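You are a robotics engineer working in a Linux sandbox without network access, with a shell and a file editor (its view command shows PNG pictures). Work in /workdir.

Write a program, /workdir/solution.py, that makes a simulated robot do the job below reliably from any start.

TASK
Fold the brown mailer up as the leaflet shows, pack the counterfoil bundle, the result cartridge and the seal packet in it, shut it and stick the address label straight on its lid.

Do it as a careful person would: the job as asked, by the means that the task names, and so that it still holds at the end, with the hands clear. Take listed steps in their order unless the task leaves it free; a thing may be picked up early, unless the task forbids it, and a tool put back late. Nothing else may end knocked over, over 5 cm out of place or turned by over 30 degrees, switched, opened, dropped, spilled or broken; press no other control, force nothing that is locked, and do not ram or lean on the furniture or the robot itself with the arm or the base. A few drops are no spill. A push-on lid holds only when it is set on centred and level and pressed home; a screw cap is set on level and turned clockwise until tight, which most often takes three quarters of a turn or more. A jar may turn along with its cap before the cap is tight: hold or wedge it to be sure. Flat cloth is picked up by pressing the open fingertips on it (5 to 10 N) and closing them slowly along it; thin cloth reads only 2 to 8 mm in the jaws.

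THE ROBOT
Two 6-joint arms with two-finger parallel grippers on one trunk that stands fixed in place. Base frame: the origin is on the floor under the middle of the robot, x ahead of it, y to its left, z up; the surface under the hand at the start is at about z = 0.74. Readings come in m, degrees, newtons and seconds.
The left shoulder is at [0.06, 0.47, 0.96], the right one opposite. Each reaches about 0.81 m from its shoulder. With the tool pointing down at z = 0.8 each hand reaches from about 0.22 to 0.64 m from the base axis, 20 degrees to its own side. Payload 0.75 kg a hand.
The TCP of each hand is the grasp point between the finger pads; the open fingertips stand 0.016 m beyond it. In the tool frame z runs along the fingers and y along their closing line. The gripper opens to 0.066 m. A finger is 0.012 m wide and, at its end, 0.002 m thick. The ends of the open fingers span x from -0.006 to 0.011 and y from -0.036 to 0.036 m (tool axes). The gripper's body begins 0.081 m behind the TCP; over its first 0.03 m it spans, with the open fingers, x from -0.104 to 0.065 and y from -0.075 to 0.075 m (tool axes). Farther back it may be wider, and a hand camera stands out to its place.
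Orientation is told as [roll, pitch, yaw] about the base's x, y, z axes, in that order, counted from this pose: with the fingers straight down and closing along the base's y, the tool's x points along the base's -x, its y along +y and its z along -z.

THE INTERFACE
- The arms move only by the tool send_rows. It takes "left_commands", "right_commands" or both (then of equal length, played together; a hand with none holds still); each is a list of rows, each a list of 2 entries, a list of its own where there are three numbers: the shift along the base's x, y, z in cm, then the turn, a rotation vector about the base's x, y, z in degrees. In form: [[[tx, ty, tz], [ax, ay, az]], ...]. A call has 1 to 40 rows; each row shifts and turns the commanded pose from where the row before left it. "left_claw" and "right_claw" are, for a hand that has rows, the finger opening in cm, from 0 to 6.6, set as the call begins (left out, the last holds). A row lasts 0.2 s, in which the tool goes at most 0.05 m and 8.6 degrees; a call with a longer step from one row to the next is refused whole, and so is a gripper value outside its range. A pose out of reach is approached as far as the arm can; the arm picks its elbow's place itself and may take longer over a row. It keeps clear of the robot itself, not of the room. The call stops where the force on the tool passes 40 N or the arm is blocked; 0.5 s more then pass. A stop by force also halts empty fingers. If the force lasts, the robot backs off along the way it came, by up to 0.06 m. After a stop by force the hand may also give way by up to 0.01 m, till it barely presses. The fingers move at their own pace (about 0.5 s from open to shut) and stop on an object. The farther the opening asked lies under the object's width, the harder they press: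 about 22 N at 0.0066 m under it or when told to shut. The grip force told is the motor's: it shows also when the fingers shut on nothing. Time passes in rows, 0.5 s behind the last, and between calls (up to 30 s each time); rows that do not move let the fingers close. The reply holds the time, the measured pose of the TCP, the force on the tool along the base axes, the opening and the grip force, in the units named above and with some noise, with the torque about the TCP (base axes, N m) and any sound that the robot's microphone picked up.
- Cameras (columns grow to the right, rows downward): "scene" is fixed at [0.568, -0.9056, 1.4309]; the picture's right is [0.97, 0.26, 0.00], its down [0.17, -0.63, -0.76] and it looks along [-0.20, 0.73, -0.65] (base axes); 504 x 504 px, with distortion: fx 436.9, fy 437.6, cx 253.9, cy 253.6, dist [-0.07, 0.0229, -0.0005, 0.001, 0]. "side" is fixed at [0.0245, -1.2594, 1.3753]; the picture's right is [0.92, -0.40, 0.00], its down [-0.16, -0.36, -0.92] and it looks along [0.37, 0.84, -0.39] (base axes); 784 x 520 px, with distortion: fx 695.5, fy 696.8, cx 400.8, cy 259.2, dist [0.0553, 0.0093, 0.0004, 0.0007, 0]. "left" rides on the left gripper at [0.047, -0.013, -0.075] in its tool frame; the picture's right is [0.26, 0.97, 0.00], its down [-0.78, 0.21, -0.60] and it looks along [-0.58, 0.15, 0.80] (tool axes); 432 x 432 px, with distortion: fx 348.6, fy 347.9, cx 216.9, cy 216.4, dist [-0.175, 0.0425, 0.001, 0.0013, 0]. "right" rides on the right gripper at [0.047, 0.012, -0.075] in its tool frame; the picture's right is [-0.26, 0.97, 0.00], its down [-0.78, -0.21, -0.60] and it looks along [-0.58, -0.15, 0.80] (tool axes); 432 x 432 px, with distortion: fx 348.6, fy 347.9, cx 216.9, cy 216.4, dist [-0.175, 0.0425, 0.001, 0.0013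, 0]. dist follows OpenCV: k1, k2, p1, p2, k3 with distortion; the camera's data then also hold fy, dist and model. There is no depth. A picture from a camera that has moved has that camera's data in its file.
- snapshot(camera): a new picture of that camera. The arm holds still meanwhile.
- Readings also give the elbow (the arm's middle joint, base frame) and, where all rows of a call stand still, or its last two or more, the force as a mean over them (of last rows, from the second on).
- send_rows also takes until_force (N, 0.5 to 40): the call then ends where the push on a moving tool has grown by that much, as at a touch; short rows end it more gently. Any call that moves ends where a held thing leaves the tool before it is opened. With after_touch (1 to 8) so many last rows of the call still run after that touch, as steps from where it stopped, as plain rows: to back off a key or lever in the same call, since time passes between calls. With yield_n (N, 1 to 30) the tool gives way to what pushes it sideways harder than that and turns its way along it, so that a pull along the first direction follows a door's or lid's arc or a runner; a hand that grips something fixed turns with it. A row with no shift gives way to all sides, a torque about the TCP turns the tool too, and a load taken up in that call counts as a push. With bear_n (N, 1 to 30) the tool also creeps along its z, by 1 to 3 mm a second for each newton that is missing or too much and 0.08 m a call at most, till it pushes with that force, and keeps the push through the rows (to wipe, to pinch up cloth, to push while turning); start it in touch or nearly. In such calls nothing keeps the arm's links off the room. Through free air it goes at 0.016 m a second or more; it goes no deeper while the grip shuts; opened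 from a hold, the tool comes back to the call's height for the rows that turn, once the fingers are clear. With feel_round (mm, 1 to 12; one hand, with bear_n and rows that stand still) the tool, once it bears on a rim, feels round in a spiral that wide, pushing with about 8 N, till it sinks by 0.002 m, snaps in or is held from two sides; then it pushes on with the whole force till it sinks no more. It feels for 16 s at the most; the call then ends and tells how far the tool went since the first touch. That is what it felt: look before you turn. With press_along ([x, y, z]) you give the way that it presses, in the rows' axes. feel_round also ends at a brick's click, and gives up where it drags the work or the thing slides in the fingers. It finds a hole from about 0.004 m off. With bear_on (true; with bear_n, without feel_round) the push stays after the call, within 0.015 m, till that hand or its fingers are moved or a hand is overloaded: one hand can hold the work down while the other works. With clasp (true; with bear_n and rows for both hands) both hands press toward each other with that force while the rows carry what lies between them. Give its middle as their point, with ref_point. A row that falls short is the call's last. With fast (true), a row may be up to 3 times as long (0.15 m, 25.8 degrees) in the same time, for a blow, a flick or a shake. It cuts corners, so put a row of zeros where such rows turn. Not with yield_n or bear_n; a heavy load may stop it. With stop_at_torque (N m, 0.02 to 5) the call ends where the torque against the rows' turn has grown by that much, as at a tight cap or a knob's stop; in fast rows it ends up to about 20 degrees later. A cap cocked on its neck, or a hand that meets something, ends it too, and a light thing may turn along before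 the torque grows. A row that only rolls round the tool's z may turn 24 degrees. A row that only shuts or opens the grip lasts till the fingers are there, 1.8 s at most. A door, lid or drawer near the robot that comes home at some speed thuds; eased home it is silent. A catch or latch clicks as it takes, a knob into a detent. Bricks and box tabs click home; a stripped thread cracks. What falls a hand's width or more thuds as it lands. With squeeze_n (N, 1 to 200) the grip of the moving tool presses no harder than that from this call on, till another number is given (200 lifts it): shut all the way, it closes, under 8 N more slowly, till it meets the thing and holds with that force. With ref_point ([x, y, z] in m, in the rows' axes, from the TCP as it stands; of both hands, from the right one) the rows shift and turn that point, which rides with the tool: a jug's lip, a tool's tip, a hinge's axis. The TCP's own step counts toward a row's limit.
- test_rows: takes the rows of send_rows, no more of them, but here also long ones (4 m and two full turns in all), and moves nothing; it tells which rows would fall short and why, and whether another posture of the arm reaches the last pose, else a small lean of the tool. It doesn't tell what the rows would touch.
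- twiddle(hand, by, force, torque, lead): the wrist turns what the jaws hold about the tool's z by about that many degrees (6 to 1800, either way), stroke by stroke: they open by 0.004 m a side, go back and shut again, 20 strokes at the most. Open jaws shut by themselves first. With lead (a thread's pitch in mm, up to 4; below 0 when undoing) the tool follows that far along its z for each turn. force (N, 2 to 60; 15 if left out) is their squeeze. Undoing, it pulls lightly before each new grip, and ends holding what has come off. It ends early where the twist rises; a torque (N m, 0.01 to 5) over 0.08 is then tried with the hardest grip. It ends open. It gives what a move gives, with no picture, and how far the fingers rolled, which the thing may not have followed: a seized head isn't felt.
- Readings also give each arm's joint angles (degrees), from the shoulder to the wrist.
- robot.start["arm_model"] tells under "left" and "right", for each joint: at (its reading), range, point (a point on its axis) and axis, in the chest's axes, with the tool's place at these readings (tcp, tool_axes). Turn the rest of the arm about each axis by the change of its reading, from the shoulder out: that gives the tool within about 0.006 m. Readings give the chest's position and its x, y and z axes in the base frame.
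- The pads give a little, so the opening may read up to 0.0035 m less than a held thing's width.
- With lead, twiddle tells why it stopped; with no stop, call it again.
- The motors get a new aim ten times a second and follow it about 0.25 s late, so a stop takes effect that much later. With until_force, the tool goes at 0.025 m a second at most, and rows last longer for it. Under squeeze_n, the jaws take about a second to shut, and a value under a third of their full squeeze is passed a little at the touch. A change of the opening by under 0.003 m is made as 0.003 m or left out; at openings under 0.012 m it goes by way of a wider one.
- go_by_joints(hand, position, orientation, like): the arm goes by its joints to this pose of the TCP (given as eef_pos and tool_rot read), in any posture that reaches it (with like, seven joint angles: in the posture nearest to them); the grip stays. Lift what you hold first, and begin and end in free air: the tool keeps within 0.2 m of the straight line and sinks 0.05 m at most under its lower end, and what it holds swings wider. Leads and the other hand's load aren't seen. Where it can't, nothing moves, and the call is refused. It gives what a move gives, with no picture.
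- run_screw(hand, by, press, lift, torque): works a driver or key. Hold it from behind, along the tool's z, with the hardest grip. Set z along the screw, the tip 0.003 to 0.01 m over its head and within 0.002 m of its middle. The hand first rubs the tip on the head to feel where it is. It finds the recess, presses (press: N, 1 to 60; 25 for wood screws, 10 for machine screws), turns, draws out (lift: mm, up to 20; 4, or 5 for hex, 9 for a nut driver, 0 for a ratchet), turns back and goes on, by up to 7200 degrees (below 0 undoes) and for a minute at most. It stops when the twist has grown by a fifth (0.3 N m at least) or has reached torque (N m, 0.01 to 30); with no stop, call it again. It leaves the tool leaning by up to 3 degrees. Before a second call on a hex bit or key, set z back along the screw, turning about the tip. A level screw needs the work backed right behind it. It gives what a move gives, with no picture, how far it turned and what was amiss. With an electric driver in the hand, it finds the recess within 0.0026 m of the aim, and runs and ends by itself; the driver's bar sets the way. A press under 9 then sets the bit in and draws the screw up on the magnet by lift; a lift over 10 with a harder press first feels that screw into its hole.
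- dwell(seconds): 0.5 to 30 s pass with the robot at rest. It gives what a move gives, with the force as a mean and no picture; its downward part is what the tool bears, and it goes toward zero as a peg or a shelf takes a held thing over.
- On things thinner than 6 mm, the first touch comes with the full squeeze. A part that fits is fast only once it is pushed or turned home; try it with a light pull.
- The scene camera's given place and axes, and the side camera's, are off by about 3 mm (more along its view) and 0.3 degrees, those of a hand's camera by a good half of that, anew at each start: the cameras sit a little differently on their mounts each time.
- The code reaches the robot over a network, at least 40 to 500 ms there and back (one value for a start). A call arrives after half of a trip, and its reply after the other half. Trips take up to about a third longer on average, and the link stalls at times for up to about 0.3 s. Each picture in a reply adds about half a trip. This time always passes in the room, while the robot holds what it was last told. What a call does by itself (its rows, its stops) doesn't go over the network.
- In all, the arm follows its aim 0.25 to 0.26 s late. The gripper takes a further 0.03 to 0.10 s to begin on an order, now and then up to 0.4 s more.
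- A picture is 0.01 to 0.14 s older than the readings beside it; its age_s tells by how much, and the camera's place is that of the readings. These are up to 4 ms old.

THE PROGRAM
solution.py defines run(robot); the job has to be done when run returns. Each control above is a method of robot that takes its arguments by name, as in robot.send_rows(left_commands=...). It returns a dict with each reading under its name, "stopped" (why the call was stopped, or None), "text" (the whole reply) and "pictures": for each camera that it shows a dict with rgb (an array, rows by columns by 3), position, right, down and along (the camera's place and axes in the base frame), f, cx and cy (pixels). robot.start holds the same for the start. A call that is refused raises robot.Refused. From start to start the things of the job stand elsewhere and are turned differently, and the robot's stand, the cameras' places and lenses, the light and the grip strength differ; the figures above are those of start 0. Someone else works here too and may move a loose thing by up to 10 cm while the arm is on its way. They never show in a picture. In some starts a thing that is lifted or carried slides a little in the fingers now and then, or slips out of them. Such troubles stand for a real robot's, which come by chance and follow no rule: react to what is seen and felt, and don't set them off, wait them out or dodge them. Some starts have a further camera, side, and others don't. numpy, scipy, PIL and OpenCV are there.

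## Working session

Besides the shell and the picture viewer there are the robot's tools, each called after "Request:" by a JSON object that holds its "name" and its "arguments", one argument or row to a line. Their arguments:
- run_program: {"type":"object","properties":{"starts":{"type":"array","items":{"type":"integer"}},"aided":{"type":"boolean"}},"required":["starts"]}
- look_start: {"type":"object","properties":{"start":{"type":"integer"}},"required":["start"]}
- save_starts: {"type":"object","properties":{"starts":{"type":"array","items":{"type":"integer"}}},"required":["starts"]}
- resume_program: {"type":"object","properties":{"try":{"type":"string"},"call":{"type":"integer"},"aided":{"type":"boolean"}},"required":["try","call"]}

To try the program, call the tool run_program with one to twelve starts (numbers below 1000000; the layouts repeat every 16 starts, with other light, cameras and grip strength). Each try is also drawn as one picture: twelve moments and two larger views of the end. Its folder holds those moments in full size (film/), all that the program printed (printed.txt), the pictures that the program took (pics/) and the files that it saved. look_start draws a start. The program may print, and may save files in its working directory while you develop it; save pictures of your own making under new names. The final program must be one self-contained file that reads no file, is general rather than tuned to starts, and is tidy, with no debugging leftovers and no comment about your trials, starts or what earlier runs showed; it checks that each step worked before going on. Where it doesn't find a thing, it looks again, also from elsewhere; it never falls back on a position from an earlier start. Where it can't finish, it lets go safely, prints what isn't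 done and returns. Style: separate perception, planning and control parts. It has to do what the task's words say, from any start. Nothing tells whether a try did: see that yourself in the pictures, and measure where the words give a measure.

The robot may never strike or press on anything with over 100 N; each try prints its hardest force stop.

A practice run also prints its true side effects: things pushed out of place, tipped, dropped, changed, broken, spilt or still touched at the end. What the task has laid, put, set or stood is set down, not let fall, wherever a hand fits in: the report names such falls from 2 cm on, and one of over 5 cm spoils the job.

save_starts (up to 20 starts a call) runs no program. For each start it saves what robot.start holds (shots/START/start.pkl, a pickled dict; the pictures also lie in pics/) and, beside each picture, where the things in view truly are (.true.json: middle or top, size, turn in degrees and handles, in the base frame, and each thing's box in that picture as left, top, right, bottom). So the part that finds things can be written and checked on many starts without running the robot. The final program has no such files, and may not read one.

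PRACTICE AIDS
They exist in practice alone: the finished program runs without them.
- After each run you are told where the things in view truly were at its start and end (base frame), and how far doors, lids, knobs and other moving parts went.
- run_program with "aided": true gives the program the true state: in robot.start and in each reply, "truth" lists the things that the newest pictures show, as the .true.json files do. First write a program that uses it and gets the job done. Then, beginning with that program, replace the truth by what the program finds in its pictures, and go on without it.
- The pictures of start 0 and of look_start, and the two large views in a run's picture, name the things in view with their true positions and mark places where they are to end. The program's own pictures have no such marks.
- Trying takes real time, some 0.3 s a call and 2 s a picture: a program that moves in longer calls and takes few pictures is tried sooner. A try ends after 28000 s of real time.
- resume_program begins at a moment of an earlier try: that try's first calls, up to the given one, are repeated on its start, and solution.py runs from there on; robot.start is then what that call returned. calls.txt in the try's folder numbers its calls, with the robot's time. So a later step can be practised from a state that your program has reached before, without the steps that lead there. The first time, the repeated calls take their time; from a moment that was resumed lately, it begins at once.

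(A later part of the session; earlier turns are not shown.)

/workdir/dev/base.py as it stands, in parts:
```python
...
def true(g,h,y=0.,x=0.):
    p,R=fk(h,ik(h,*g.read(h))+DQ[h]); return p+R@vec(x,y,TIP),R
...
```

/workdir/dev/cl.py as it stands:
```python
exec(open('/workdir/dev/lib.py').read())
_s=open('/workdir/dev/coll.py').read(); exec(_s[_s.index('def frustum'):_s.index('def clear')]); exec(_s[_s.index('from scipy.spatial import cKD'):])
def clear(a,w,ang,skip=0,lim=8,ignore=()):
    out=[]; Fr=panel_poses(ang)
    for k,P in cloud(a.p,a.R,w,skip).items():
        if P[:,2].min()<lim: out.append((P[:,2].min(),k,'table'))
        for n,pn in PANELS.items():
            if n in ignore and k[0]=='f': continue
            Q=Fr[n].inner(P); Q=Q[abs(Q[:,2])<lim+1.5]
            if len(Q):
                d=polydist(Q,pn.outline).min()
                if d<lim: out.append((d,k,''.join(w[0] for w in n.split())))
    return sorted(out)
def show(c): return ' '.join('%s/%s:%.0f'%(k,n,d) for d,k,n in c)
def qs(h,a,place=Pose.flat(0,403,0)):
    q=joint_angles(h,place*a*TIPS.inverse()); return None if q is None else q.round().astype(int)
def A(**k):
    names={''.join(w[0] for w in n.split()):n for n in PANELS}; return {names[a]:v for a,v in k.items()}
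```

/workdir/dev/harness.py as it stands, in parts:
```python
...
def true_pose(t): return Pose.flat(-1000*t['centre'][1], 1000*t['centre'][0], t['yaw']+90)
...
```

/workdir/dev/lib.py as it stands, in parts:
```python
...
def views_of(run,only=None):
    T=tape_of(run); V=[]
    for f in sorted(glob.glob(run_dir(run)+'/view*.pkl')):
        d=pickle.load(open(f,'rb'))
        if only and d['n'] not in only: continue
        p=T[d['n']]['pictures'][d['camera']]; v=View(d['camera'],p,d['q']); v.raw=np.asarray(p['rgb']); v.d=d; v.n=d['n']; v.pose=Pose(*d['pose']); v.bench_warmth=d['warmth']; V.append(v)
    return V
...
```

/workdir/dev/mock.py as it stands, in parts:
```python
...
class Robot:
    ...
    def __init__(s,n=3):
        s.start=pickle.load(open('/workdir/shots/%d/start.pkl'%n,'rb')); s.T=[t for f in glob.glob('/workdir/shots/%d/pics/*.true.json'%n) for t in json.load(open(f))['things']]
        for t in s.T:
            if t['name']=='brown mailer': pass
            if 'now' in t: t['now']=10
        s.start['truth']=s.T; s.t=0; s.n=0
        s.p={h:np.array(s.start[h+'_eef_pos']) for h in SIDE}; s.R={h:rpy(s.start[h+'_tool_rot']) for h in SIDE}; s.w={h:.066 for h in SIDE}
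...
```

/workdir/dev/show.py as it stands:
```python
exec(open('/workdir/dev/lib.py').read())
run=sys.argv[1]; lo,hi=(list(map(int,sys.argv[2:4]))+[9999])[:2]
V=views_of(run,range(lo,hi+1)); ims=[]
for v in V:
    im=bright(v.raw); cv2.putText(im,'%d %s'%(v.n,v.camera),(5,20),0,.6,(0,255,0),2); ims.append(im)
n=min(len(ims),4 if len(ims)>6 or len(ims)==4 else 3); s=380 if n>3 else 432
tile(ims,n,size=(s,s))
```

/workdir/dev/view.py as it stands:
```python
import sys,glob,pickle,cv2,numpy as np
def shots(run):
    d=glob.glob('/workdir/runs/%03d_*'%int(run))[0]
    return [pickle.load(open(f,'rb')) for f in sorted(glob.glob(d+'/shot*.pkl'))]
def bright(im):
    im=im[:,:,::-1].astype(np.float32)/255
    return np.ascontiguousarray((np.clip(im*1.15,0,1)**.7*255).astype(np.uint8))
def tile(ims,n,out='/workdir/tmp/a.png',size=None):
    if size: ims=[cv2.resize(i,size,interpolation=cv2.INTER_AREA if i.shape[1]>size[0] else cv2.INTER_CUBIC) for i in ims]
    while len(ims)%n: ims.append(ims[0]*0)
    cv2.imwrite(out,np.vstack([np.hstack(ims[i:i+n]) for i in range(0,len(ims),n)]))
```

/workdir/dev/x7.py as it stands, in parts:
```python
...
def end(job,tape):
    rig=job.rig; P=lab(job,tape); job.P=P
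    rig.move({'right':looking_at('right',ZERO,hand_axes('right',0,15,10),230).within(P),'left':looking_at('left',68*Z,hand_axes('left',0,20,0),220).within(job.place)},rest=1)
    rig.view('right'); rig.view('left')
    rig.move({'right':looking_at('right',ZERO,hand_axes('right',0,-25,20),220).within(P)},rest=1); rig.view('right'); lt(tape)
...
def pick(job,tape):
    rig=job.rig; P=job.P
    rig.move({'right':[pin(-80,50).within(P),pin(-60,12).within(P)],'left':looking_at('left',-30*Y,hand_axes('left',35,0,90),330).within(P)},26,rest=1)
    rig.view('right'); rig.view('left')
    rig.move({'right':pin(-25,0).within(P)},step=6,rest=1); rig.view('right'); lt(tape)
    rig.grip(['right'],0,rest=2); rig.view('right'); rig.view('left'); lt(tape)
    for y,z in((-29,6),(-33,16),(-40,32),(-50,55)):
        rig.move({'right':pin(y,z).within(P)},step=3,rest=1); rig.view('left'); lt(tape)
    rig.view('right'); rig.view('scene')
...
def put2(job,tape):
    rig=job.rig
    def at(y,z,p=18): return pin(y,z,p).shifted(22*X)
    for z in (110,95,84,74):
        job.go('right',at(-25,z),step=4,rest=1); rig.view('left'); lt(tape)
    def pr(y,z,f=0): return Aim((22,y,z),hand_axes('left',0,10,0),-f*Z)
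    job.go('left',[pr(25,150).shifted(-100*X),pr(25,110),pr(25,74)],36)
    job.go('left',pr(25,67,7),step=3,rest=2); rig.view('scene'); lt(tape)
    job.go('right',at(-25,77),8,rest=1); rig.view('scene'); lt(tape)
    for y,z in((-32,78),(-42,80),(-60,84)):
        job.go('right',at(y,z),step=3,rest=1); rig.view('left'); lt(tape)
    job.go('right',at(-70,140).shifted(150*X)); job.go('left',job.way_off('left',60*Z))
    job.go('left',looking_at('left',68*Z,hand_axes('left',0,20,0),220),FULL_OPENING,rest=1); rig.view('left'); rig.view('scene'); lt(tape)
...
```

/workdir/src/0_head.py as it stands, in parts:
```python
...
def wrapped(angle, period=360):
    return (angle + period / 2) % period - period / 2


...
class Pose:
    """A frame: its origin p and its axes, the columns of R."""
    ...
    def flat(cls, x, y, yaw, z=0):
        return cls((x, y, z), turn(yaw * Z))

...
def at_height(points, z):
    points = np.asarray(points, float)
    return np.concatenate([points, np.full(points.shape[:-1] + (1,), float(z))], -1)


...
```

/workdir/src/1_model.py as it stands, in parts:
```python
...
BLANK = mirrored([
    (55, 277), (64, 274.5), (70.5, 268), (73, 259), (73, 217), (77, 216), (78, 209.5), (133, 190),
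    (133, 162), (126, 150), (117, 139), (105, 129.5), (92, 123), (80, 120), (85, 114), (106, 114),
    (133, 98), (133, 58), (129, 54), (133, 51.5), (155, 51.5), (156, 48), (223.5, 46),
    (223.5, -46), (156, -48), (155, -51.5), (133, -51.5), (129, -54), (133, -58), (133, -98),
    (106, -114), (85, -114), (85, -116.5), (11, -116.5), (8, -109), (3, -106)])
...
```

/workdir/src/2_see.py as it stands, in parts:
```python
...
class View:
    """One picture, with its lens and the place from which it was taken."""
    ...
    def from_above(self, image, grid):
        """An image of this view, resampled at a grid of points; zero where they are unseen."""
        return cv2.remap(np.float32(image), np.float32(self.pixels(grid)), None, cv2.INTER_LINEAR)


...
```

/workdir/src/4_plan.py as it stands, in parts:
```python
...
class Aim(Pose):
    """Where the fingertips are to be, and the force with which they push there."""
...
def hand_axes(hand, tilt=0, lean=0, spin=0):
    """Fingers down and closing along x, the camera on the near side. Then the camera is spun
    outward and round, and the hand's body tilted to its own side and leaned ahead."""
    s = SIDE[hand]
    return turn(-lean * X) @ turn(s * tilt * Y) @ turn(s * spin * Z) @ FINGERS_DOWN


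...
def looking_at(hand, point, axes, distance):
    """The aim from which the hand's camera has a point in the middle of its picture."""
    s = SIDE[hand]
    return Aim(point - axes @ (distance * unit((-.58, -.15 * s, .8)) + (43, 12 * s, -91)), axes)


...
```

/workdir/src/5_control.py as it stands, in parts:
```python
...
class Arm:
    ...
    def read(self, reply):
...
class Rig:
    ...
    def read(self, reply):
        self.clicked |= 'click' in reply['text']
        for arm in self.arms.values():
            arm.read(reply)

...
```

```bash
cd /workdir && cat > tmp/t.py <<'E'
exec(open('/workdir/dev/cl.py').read())
B=Pose.flat(2,391,0); P=Pose.flat(353,430,-9,75)
for ax in ((0,20,0),(15,20,0),(15,28,0),(10,10,0),(25,10,0),(30,0,0)):
    print(ax,qs('left',looking_at('left',68*Z,hand_axes('left',*ax),220),B),qs('left',Aim((22,25,70),hand_axes('left',*ax)),B),qs('left',Aim((-78,25,150),hand_axes('left',*ax)),B))
for p in (10,18,25,45):
  for sp in (90,-90):
    print(p,sp,qs('right',Aim((0,-25,0),hand_axes('right',0,p-90,sp)),P),qs('right',Aim((0,-80,50),hand_axes('right',0,p-90,sp)),P),qs('right',Aim((22,-25,74),hand_axes('right',0,p-90,sp)),B))
import json
for n in range(16):
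    T={t['name']:t for f in glob.glob('/workdir/shots/%d/pics/*.true.json'%n) for t in json.load(open(f))['things']}
    print(n,*['%s %d,%d,%d'%(k.split()[-1][:5],*true_pose(T[k]).p[:2],wrapped(true_pose(T[k]).yaw)) for k in ('brown mailer','address label','counterfoil bundle','result cartridge','seal packet') if k in T],sep=' | ')
s=pickle.load(open('/workdir/shots/0/start.pkl','rb')); print([j['range'] for j in s['arm_model']['right']['joints']] if 'joints' in s['arm_model']['right'] else s['arm_model']['right'])
E
python3 tmp/t.py
```

```text
(0, 20, 0) None None [ 42  58  27  14 109  45]
(15, 20, 0) [49 43 52 25 87 50] None [38 44 55 24 87 38]
(15, 28, 0) [ 46  53  34  31 100  53] None [36 51 45 29 97 41]
(10, 10, 0) [55 40 57 14 81 54] None [42 40 60 14 81 40]
(25, 10, 0) [50 27 83 27 59 41] [46 54 54 27 63 38] [38 33 76 28 65 29]
(30, 0, 0) [54 20 98 27 40 36] [47 46 69 29 45 30] [38 27 88 31 50 22]
10 90 [  49   40  146 -122   83   95] [  64   26  154 -107   80   90] [ 78  54  89 -93  75  52]
10 -90 [  48   40  147 -124   84  -84] [  63   26  155 -108   81  -88] [  78   53   91  -94   75 -127]
18 90 [  48   32  147 -123   72   90] [  62   17  155 -107   70   82] [ 77  50  90 -87  68  47]
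18 -90 [  46   32  149 -125   73  -89] [  61   17  156 -108   70  -97] [  77   49   92  -88   68 -131]
25 90 [  45   26  148 -123   61   84] [  59   10  154 -104   60   73] [ 76  46  90 -82  63  42]
25 -90 [  44   26  149 -125   62  -95] [  58    9  156 -106   60 -106] [  76   45   93  -82   63 -137]
45 90 [  37   12  143 -107   32   56] [ 48  -4 149 -81  37  37] [ 71  40  88 -58  52  19]
45 -90 [  36   12  145 -109   32 -123] [  47   -5  150  -82   36 -143] [  71   39   90  -59   51 -160]
0 | maile 150,419,-25 | label 409,398,5 | bundl -123,543,175 | cartr -241,469,177 | packe -299,573,-89
1 | maile 114,339,-8 | label 432,290,-18 | bundl -205,519,-114 | cartr -190,379,82 | packe -73,498,-159
2 | maile 131,293,-3 | label 406,420,14 | bundl -84,423,-35 | cartr -256,385,73 | packe -144,530,81
3 | maile 1,337,1 | label 353,430,-9 | bundl -277,413,105 | cartr -382,472,80 | packe -241,528,128
4 | maile -169,381,-4 | label 284,508,-4 | bundl -482,297,-31 | cartr -362,515,-53 | packe -476,553,-11
5 | maile -82,343,33 | label 371,471,30 | bundl -414,525,-166 | cartr -373,375,57 | packe -316,640,-140
6 | maile 209,324,-22 | label 461,385,-13 | bundl -127,336,157 | cartr -159,465,32 | packe 58,500,-113
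7 | maile 81,285,-30 | label 364,233,-35 | bundl -312,581,-78 | cartr -177,469,39 | packe -180,589,-134
8 | maile 104,336,-2 | label 480,341,23 | bundl -135,583,137 | cartr -187,342,-46 | packe -134,476,132
9 | maile 103,349,30 | label 419,555,-10 | bundl -168,337,105 | cartr -259,635,160 | packe -151,549,-32
10 | maile 20,316,-25 | label 392,409,-3 | bundl -283,254,-167 | cartr -350,361,-163 | packe -249,476,100
11 | maile 14,376,38 | label 252,593,28 | bundl -277,432,-3 | cartr -323,317,38 | packe -314,530,95
12 | maile 46,345,37 | label 373,505,20 | bundl -389,440,84 | cartr -313,270,144 | packe -235,560,-137
13 | maile 24,420,133 | label 289,520,37 | bundl -366,442,16 | cartr -377,280,131 | packe -278,563,-37
14 | maile -61,337,51 | label 224,422,-21 | bundl -395,278,-5 | cartr -463,574,-32 | packe -476,475,2
15 | maile -36,332,3 | label 379,487,-2 | bundl -215,602,127 | cartr -295,462,119 | packe -326,322,-20
{'at': [41.63, 11.56, 0.0, 87.74, 0.0, 81.72, 41.41], 'range': [[-175.0, 175.0], [-104.0, 70.0], [0.0, 0.0], [2.0, 178.0], [-175.0, 175.0], [-105.0, 126.0], [-175.0, 175.0]], 'point': [[0.06, -0.47, -0.048], [0.06, -0.47, 0.0], [0.06, -0.47, 0.0], [0.1485, -0.3913, 0.282], [0.2961, -0.2602, 0.2497], [0.3698, -0.1946, 0.2335], [0.3684, -0.1958, 0.1288]], 'axis': [[0.0, 0.0, 1.0], [-0.6644, 0.7474, 0.0], [0.0, 0.0, 0.0], [-0.6644, 0.7474, 0.0], [0.7376, 0.6556, -0.1616], [-0.6644, 0.7474, 0.0001], [-0.0133, -0.0117, -0.9998]], 'slides': [False, False, False, False, False, False, False], 'tcp': [0.3672, -0.1969, 0.0338], 'tool_axes': [[-0.9999, -0.003, 0.0126], [-0.0032, 0.9999, -0.0117], [-0.0125, -0.0117, -0.9999]]}
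```

```bash
cd /workdir && sed -i "s/hand_axes('left',0,20,0)/hand_axes('left',15,20,0)/g; s/hand_axes('left',0,10,0)/hand_axes('left',25,10,0)/; s/pr(25,74)\],36/pr(25,74)],6/" dev/x7.py && ./res 061 end x7 && python3 dev/mock.py | tail -12
```

```text
== end at call 324
== end at call 0 == pick at call 5 == put at call 23 == put2 at call 26 fast joint 23 left [ 53.  63.  25.  26.  68. -51.] [ 52.  51.  49.  30.  57. -58.]
near platform 30 right 30
near platform 32 right 20
near platform 37 right 23
near platform 39 right 22
near platform 41 right 21
near platform 43 right 21
mock ok 50 calls 55 s
```

Request:
{"name": "resume_program", "arguments": {
  "try": "061_start3",
  "call": 324,
  "aided": true
}}

```text
start 3: the program ran to its end; ended at 590 s after 6 calls; force stops 0; side effects: none; picture: runs/062_start3/film.png
truly, at the start (base frame, m): brown mailer middle [0.337, -0.001, 0.741], turned -89.0 degrees; counterfoil bundle middle [0.413, 0.277, 0.748], turned 15.0 degrees; brown mailer inside top [0.341, -0.001, 0.743], turned -89.0 degrees; result cartridge middle [0.472, 0.382, 0.748], turned -10.0 degrees; seal packet middle [0.528, 0.241, 0.748], turned 38.0 degrees; address label middle [0.43, -0.353, 0.815], turned -99.0 degrees; brown mailer left inner wall middle [0.334, 0.191, 0.741], turned to -0.0 degrees (shut 90.0, open 0.0); brown mailer right front ear middle [0.255, -0.11, 0.741], turned to -0.0 degrees (shut 90.0, open 0.0); brown mailer front wall middle [0.253, -0.002, 0.741], turned to -0.0 degrees (shut 90.0, open 0.0); brown mailer right outer wall middle [0.338, -0.122, 0.741], turned to -0.0 degrees (shut 90.0, open 0.0); brown mailer left wall top middle [0.335, 0.156, 0.741], turned to -0.0 degrees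 (shut 90.0, open 0.0); brown mailer right wall top middle [0.338, -0.158, 0.741], turned to -0.0 degrees (shut 90.0, open 0.0); brown mailer right inner wall middle [0.339, -0.193, 0.741], turned to -0.0 degrees (shut 90.0, open 0.0); brown mailer right back ear middle [0.42, -0.108, 0.741], turned to 0.0 degrees (shut 90.0, open 0.0); brown mailer left outer wall middle [0.335, 0.12, 0.741], turned to -0.0 degrees (shut 90.0, open 0.0); brown mailer left back ear middle [0.418, 0.107, 0.741], turned to 0.0 degrees (shut 90.0, open 0.0)
truly, at the end (base frame, m): brown mailer middle [0.391, -0.002, 0.741], turned -91.0 degrees; counterfoil bundle middle [0.412, 0.278, 0.748], turned 15.0 degrees; result cartridge middle [0.472, 0.382, 0.748], turned -10.0 degrees; seal packet middle [0.528, 0.241, 0.748], turned 38.0 degrees; address label middle [0.43, -0.353, 0.815], turned -99.0 degrees; brown mailer lid middle [0.392, -0.002, 0.804], turned to 91.5 degrees (shut 90.0, open 0.0); brown mailer left wall top middle [0.392, 0.084, 0.806], turned to 93.9 degrees (shut 90.0, open 0.0); brown mailer front wall middle [0.339, -0.001, 0.774], turned to 89.2 degrees (shut 90.0, open 0.0); brown mailer tuck flap middle [0.342, -0.001, 0.773], turned to 88.1 degrees (shut 90.0, open 0.0); brown mailer right wall top middle [0.39, -0.087, 0.806], turned to 93.0 degrees (shut 90.0, open 0.0); brown mailer left lid wing middle [0.394, 0.071, 0.781], turned to 99.4 degrees (shut 90.0, open 0.0); brown mailer right lid wing middle [0.392, -0.073, 0.781], turned to 103.2 degrees (shut 90.0, open 0.0); brown mailer left inner wall middle [0.392, 0.08, 0.774], turned to 85.5 degrees (shut 90.0, open 0.0); brown mailer back wall middle [0.442, -0.002, 0.774], turned to 91.2 degrees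 (shut 90.0, open 0.0); brown mailer left outer wall middle [0.392, 0.087, 0.774], turned to 89.6 degrees (shut 90.0, open 0.0); brown mailer right front ear middle [0.361, -0.086, 0.773], turned to 89.5 degrees (shut 90.0, open 0.0)
truly, parts that move: brown mailer left inner wall turns from 90 (shut) to 0 (open) degrees: -0 at the start, -0 to 110.5 on the way, 85.5 at the end; brown mailer right front ear turns from 90 (shut) to 0 (open) degrees: -0 at the start, -0 to 89.5 on the way, 89.5 at the end; brown mailer front wall turns from 90 (shut) to 0 (open) degrees: -0 at the start, -0 to 90 on the way, 89.2 at the end; brown mailer right outer wall turns from 90 (shut) to 0 (open) degrees: -0 at the start, -0 to 90.4 on the way, 89.6 at the end; brown mailer left wall top turns from 90 (shut) to 0 (open) degrees: -0 at the start, -0 to 99.2 on the way, 93.9 at the end; brown mailer right wall top turns from 90 (shut) to 0 (open) degrees: -0 at the start, -0 to 94.1 on the way, 93 at the end; brown mailer right inner wall turns from 90 (shut) to 0 (open) degrees: -0 at the start, -0 to 86.4 on the way, 86.3 at the end; brown mailer right back ear turns from 90 (shut) to 0 (open) degrees: 0 at the start, 0 to 90 on the way, 89.5 at the end
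```

```bash
cd /workdir && cat runs/062*/log.txt | cut -c1-170; python3 dev/show.py 062 324 340
```

```text
== end at call 324
325 end |L -2,-50,178 e-1,-1,-1 F-8,-7,-2 w66 |R 336,-19,189 e2,0,0 F2,-4,-1 w66 | bw=91 fw=89 liw=86 llw=99 low=90 lwt=94 l=92 rlw=103 rwt=93 tf=88 LID=3 box=6,392,-1 cb
328 end |R 343,-70,115 e0,-1,-1 F-3,4,-1 w66 | rfe=90
   L {'centre': [0.43, -0.353, 0.815], 'size': [0.055, 0.075, 0.0], 'yaw': -99.0, 'tilt': 0, 'foot_top_z': [0.815, 0.816]}
== pick at call 329
EXC Failure('the left hand cannot reach [128. 399. 132.]') [('pick', 1367), ('move', 787), ('plan_rows', 771), ('<genexpr>', 771), ('rows_needed', 717), ('way_to', 713), 
```

View /workdir/tmp/a.png

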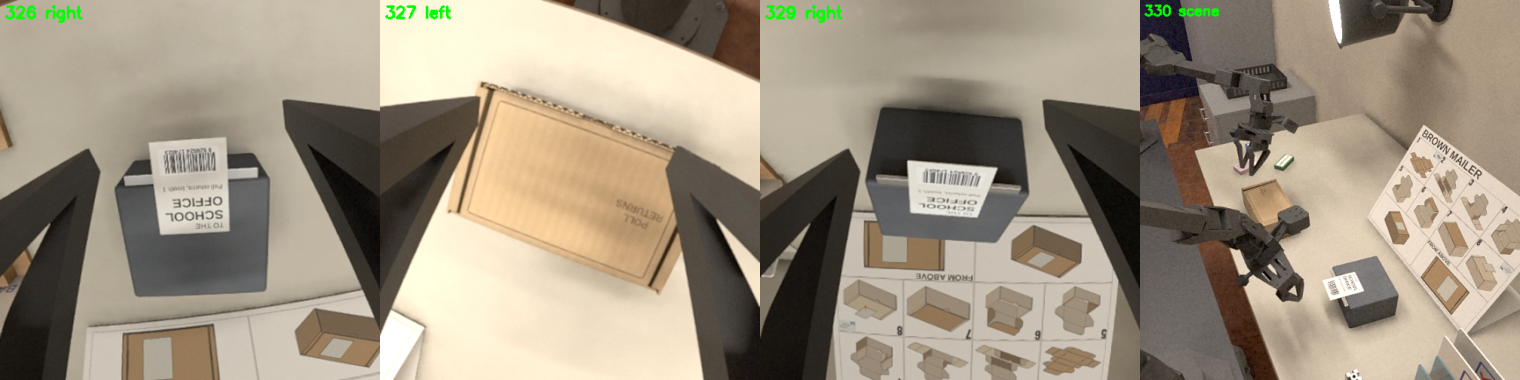

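```bash
cd /workdir && sed -i "s/looking_at('left',-30\*Y,hand_axes('left',35,0,90),330)/looking_at('left',-30*Y,hand_axes('left',42,-10,100),350)/" dev/x7.py && ./res 061 end x7 && python3 dev/mock.py | tail -1
```

```text
== end at call 324
mock ok 50 calls 55 s
```

Request:
{"name": "resume_program", "arguments": {
  "try": "061_start3",
  "call": 324,
  "aided": true
}}

```text
start 3: the program ran to its end; ended at 639 s after 50 calls; force stops 0; side effects: none; picture: runs/063_start3/film.png
truly, at the start (base frame, m): brown mailer middle [0.337, -0.001, 0.741], turned -89.0 degrees; counterfoil bundle middle [0.413, 0.277, 0.748], turned 15.0 degrees; brown mailer inside top [0.341, -0.001, 0.743], turned -89.0 degrees; result cartridge middle [0.472, 0.382, 0.748], turned -10.0 degrees; seal packet middle [0.528, 0.241, 0.748], turned 38.0 degrees; address label middle [0.43, -0.353, 0.815], turned -99.0 degrees; brown mailer left inner wall middle [0.334, 0.191, 0.741], turned to -0.0 degrees (shut 90.0, open 0.0); brown mailer right front ear middle [0.255, -0.11, 0.741], turned to -0.0 degrees (shut 90.0, open 0.0); brown mailer front wall middle [0.253, -0.002, 0.741], turned to -0.0 degrees (shut 90.0, open 0.0); brown mailer right outer wall middle [0.338, -0.122, 0.741], turned to -0.0 degrees (shut 90.0, open 0.0); brown mailer left wall top middle [0.335, 0.156, 0.741], turned to -0.0 degrees (shut 90.0, open 0.0); brown mailer right wall top middle [0.338, -0.158, 0.741], turned to -0.0 degrees (shut 90.0, open 0.0); brown mailer right inner wall middle [0.339, -0.193, 0.741], turned to -0.0 degrees (shut 90.0, open 0.0); brown mailer right back ear middle [0.42, -0.108, 0.741], turned to 0.0 degrees (shut 90.0, open 0.0);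 brown mailer left outer wall middle [0.335, 0.12, 0.741], turned to -0.0 degrees (shut 90.0, open 0.0); brown mailer left back ear middle [0.418, 0.107, 0.741], turned to 0.0 degrees (shut 90.0, open 0.0)
truly, at the end (base frame, m): brown mailer middle [0.392, -0.002, 0.741], turned -91.0 degrees; counterfoil bundle middle [0.412, 0.278, 0.748], turned 15.0 degrees; result cartridge middle [0.472, 0.382, 0.748], turned -10.0 degrees; seal packet middle [0.528, 0.241, 0.748], turned 38.0 degrees; address label middle [0.389, -0.026, 0.806], turned -93.0 degrees; brown mailer lid middle [0.392, -0.002, 0.804], turned to 91.5 degrees (shut 90.0, open 0.0); brown mailer right wall top middle [0.391, -0.088, 0.806], turned to 93.0 degrees (shut 90.0, open 0.0); brown mailer right front ear middle [0.362, -0.087, 0.773], turned to 89.4 degrees (shut 90.0, open 0.0); brown mailer left wall top middle [0.393, 0.083, 0.806], turned to 93.9 degrees (shut 90.0, open 0.0); brown mailer right outer wall middle [0.391, -0.091, 0.774], turned to 89.6 degrees (shut 90.0, open 0.0); brown mailer front wall middle [0.34, -0.002, 0.774], turned to 89.3 degrees (shut 90.0, open 0.0); brown mailer tuck flap middle [0.343, -0.002, 0.773], turned to 88.1 degrees (shut 90.0, open 0.0); brown mailer right inner wall middle [0.391, -0.084, 0.775], turned to 86.3 degrees (shut 90.0, open 0.0); brown mailer right lid wing middle [0.393, -0.074, 0.781], turned to 103.2 degrees (shut 90.0, open 0.0); brown mailer left lid wing middle [0.394, 0.071, 0.781], turned to 99.4 degrees (shut 90.0, open 0.0); brown mailer left inner wall middle [0.393, 0.079, 0.774], turned to 85.5 degrees (shut 90.0, open 0.0)
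truly, parts that move: brown mailer left inner wall turns from 90 (shut) to 0 (open) degrees: -0 at the start, -0 to 85.5 on the way, 85.5 at the end; brown mailer right front ear turns from 90 (shut) to 0 (open) degrees: -0 at the start, -0 to 89.5 on the way, 89.4 at the end; brown mailer front wall turns from 90 (shut) to 0 (open) degrees: -0 at the start, -0 to 89.3 on the way, 89.3 at the end; brown mailer right outer wall turns from 90 (shut) to 0 (open) degrees: -0 at the start, -0 to 89.6 on the way, 89.6 at the end; brown mailer left wall top turns from 90 (shut) to 0 (open) degrees: -0 at the start, -0 to 93.9 on the way, 93.9 at the end; brown mailer right wall top turns from 90 (shut) to 0 (open) degrees: -0 at the start, -0 to 93 on the way, 93 at the end; brown mailer right inner wall turns from 90 (shut) to 0 (open) degrees: -0 at the start, -0 to 86.3 on the way, 86.3 at the end; brown mailer right back ear turns from 90 (shut) to 0 (open) degrees: 0 at the start, 0 to 0 on the way, 0 at the end
```

```bash
cd /workdir && cat runs/063*/log.txt | cut -c1-170; python3 dev/show.py 063 330 352
```

```text
== end at call 324
325 end |L -2,-51,178 e0,-2,-1 F-8,-7,-2 w66 |R 336,-20,189 e1,-1,0 F1,-5,-1 w66 | bw=91 fw=89 liw=86 llw=99 low=90 lwt=94 l=92 riw=86 rlw=103 row=90 rwt=93 LID=3 box=6,3
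328 end |R 343,-71,115 e0,-1,0 F-3,4,-1 w66 | rfe=90 tf=88
   L {'centre': [0.43, -0.353, 0.815], 'size': [0.055, 0.075, 0.0], 'yaw': -99.0, 'tilt': 0, 'foot_top_z': [0.815, 0.816]}
== pick at call 329
330 pick |L 95,34,101 e-2,1,-2 F1,1,2 w26 |R 340,-14,87 e-2,0,0 F1,-2,3 w26 | 
333 pick |R 346,21,74 e-1,1,-1 F2,-2,3 w26 | 
   L {'centre': [0.43, -0.353, 0.815], 'size': [0.055, 0.075, 0.0], 'yaw': -99.0, 'tilt': 0, 'foot_top_z': [0.815, 0.816]}
335 pick |R 345,23,79 e-2,2,4 F2,-9,14 w0 | al=353,431,80,-9,0
   L {'centre': [0.431, -0.353, 0.82], 'size': [0.055, 0.075, 0.0], 'yaw': -99.0, 'tilt': 0, 'foot_top_z': [0.815, 0.825]}
338 pick |R 346,16,79 e0,-1,-2 F-1,2,-6 w0 | al=354,424,80,-9,13
   L {'centre': [0.424, -0.354, 0.82], 'size': [0.055, 0.075, 0.0], 'yaw': -99.0, 'tilt': 13, 'foot_top_z': [0.814, 0.826]}
340 pick |R 347,12,89 e1,-1,-2 F-1,2,-6 w0 | al=355,420,85,-10,14
   L {'centre': [0.42, -0.355, 0.825], 'size': [0.055, 0.075, 0.0], 'yaw': -100.0, 'tilt': 14, 'foot_top_z': [0.815, 0.836]}
342 pick |R 346,5,105 e2,-1,-2 F-2,2,-5 w0 | al=354,410,94,-10,30
   L {'centre': [0.41, -0.354, 0.834], 'size': [0.055, 0.075, 0.0], 'yaw': -100.0, 'tilt': 30, 'foot_top_z': [0.815, 0.852]}
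344 pick |R 344,-7,128 e1,-2,-2 F-3,1,-4 w0 | al=352,399,116,-9,30
   L {'centre': [0.399, -0.352, 0.856], 'size': [0.055, 0.075, 0.0], 'yaw': -99.0, 'tilt': 30, 'foot_top_z': [0.838, 0.875]}
== put at call 347
348 put |L -136,-25,99 e0,1,-2 F3,4,-3 w26 | 
349 put |R 22,-25,127 e0,-2,-3 F5,-1,2 w0 | al=24,-4,117,0,24
   L {'centre': [0.387, -0.026, 0.857], 'size': [0.055, 0.075, 0.0], 'yaw': -92.0, 'tilt': 24, 'foot_top_z': [0.843, 0.872]}
== put2 at call 350
351 put2 |R 22,-25,109 e0,-1,-1 F5,-1,3 w0 | al=23,-4,99,-2,23
   L {'centre': [0.387, -0.025, 0.839], 'size': [0.055, 0.075, 0.0], 'yaw': -92.0, 'tilt': 23, 'foot_top_z': [0.824, 0.853]}
353 put2 |R 21,-25,94 e-1,-1,-1 F4,-1,3 w0 | al=23,-4,84,-1,23
   L {'centre': [0.387, -0.025, 0.824], 'size': [0.055, 0.075, 0.0], 'yaw': -92.0, 'tilt': 23, 'foot_top_z': [0.809, 0.839]}
355 put2 |R 20,-25,82 e-1,-1,-2 F5,-2,3 w0 | al=22,-2,77,-1,15
   L {'centre': [0.389, -0.024, 0.817], 'size': [0.055, 0.075, 0.0], 'yaw': -92.0, 'tilt': 15, 'foot_top_z': [0.807, 0.827]}
357 put2 |R 22,-26,73 e0,-1,-1 F5,-1,3 w0 | al=23,-3,72,-1,3
   L {'centre': [0.389, -0.025, 0.812], 'size': [0.055, 0.075, 0.0], 'yaw': -92.0, 'tilt': 3, 'foot_top_z': [0.807, 0.818]}
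359 put2 |L 21,24,74 e-1,-1,0 F1,1,2 w6 | 
360 put2 |L 21,24,71 e-1,-1,4 F-2,-1,17 w6 | al=23,-3,72,-1,5
   L {'centre': [0.389, -0.025, 0.812], 'size': [0.055, 0.075, 0.0], 'yaw': -92.0, 'tilt': 6, 'foot_top_z': [0.806, 0.817]}
362 put2 |R 22,-25,76 e0,0,-1 F-5,2,-5 w8 | al=23,-3,71,-1,9
   L {'centre': [0.389, -0.025, 0.811], 'size': [0.055, 0.075, 0.0], 'yaw': -92.0, 'tilt': 9, 'foot_top_z': [0.806, 0.817]}
364 put2 |R 23,-33,76 e1,-1,-2 F-6,1,-5 w8 | 
   L {'centre': [0.389, -0.025, 0.811], 'size': [0.055, 0.075, 0.0], 'yaw': -93.0, 'tilt': 10, 'foot_top_z': [0.806, 0.815]}
366 put2 |R 23,-43,79 e1,-1,-1 F-6,2,-5 w8 | 
   L {'centre': [0.389, -0.025, 0.811], 'size': [0.055, 0.075, 0.0], 'yaw': -93.0, 'tilt': 9, 'foot_top_z': [0.806, 0.815]}
368 put2 |R 23,-60,82 e1,0,-2 F-6,2,-4 w8 | 
   L {'centre': [0.389, -0.025, 0.811], 'size': [0.055, 0.075, 0.0], 'yaw': -93.0, 'tilt': 9, 'foot_top_z': [0.806, 0.815]}
370 put2 |R 171,-69,138 e-1,1,-2 F-4,-1,-3 w8 | 
371 put2 |L 22,24,129 e0,-1,2 F7,7,-2 w6 | al=24,-3,66,-2,3
372 put2 |L -5,-48,179 e-3,1,-1 F5,5,-2 w66 | 
   L {'centre': [0.389, -0.026, 0.806], 'size': [0.055, 0.075, 0.0], 'yaw': -93.0, 'tilt': 3, 'foot_top_z': [0.804, 0.808]}
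```

View /workdir/tmp/a.png

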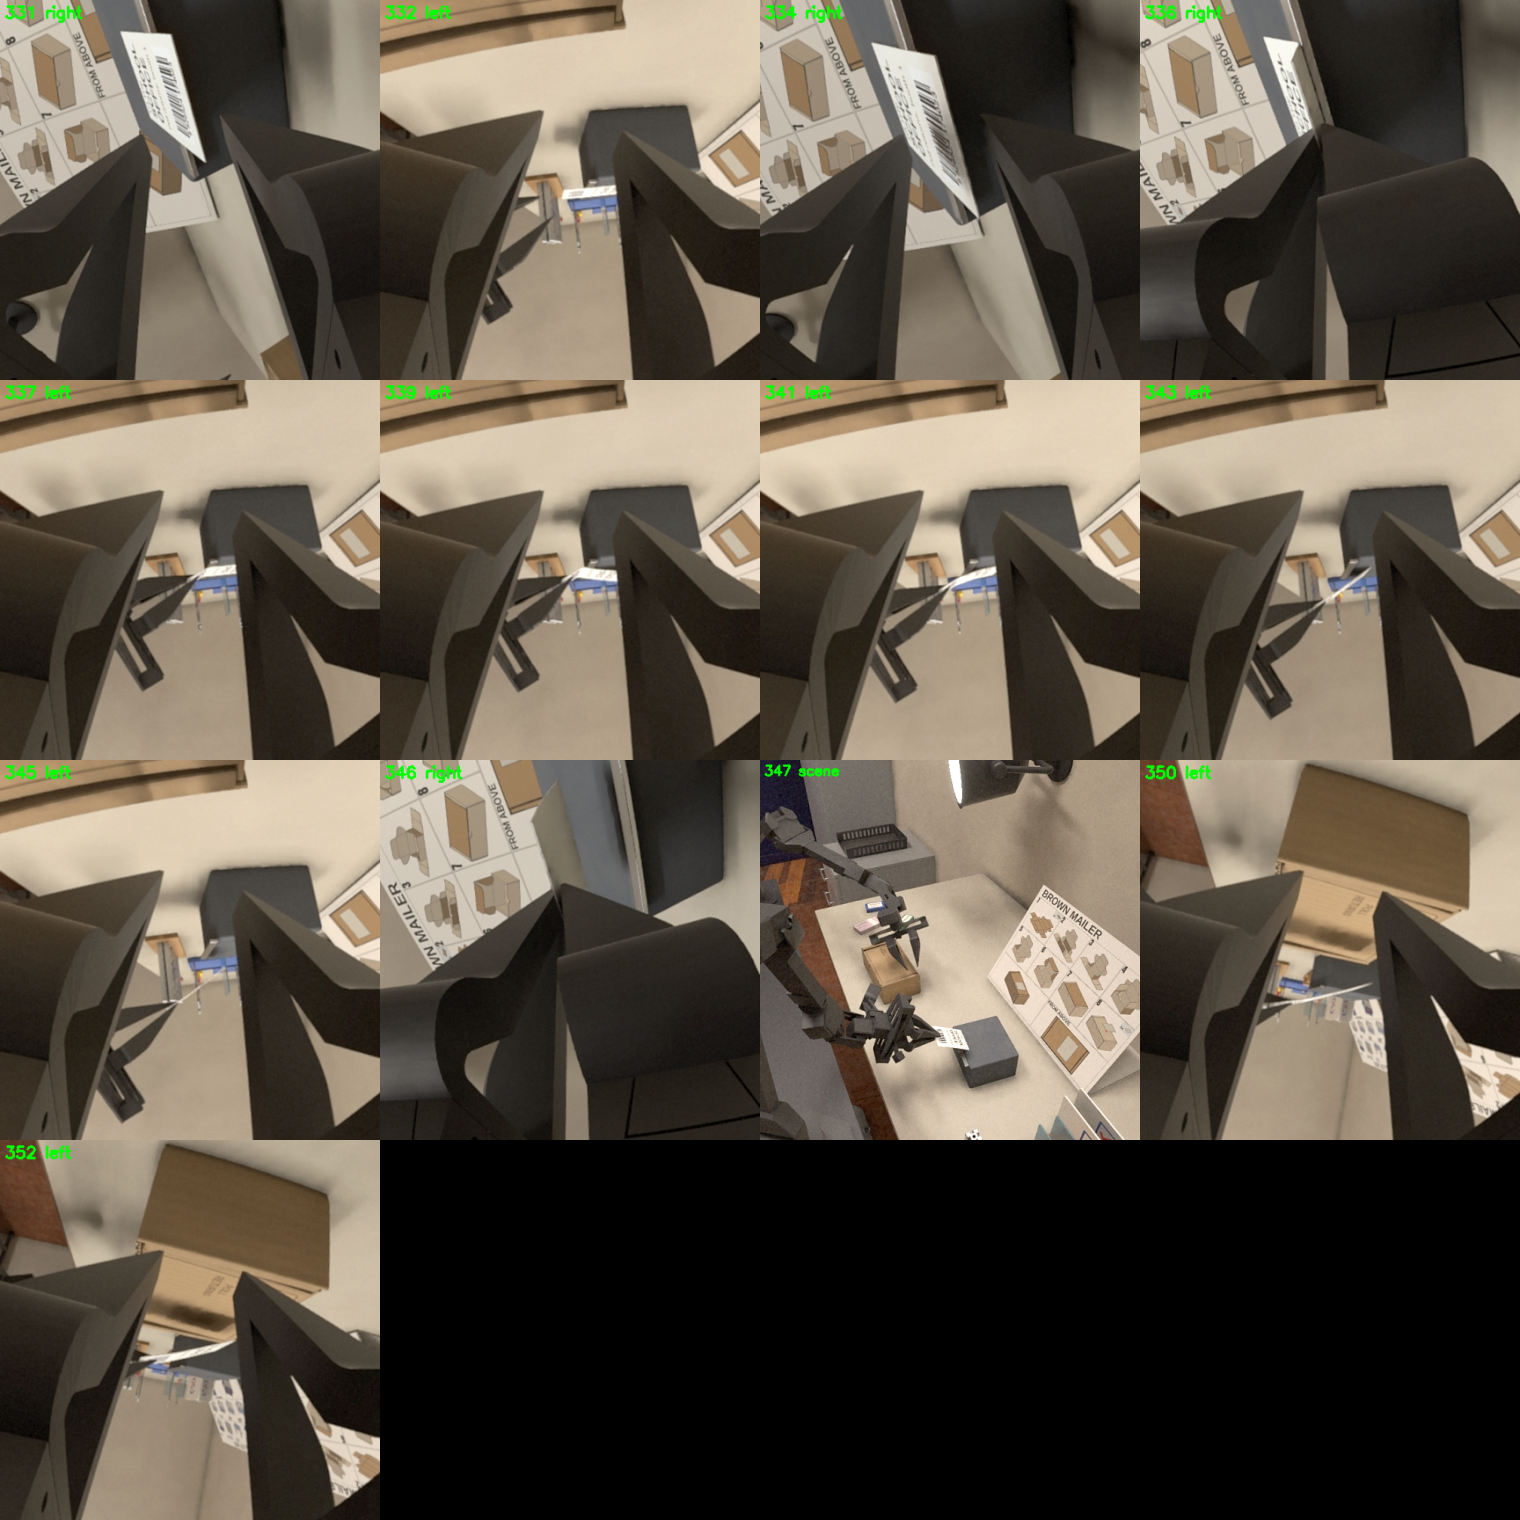

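```bash
cd /workdir && cat dev/show.py; cat > tmp/t.py <<'E'
exec(open('/workdir/dev/lib.py').read())
V=views_of('063',[358,363,373,374]); cv2.imwrite('tmp/a.png',np.hstack([cv2.resize(v.raw,(400,400)) for v in V])[...,::-1])
E
python3 tmp/t.py
```

```text
exec(open('/workdir/dev/lib.py').read())
run=sys.argv[1]; lo,hi=(list(map(int,sys.argv[2:4]))+[9999])[:2]
V=views_of(run,range(lo,hi+1)); ims=[]
for v in V:
    im=bright(v.raw); cv2.putText(im,'%d %s'%(v.n,v.camera),(5,20),0,.6,(0,255,0),2); ims.append(im)
n=min(len(ims),4 if len(ims)>6 or len(ims)==4 else 3); s=380 if n>3 else 432
tile(ims,n,size=(s,s))
```

View /workdir/tmp/a.png

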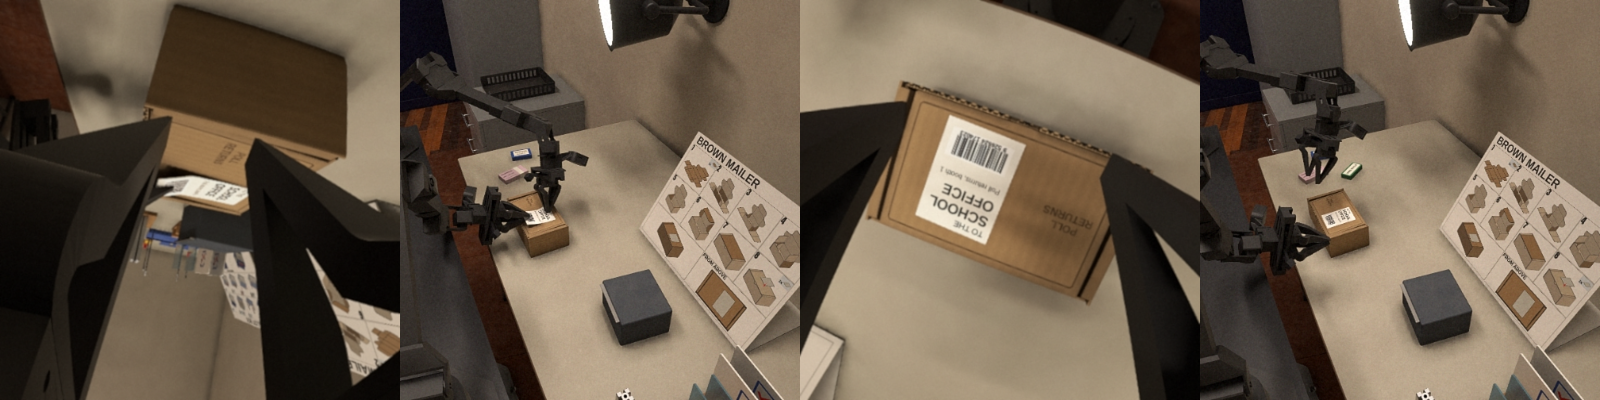

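```bash
cd /workdir
cat > tmp/t.py <<'E'
exec(open('/workdir/dev/lib.py').read())
G=np.stack(np.meshgrid(np.arange(-620,620,3.2),np.arange(820,100,-3.2)),-1); ims=[]
for n in range(16):
    s=pickle.load(open('/workdir/shots/%d/start.pkl'%n,'rb')); v=View('scene',s['pictures']['scene'])
    im=np.uint8(np.clip(v.from_above(v.rgb,at_height(G,0))*190/np.percentile(v.light,85),0,255)).copy()
    px=lambda p:np.int32(np.c_[(p[:,0]+620)/3.2,(820-p[:,1])/3.2])
    cv2.polylines(im,[px(np.array(BLANK)+(0,403))],True,(0,255,0),1); cv2.putText(im,str(n),(5,20),0,.6,(255,255,0),2); ims.append(im)
cv2.imwrite('tmp/a.png',np.vstack([np.hstack(ims[k:k+4]) for k in range(0,16,4)])[...,::-1])
E
python3 tmp/t.py
```

```text
(no output)
```

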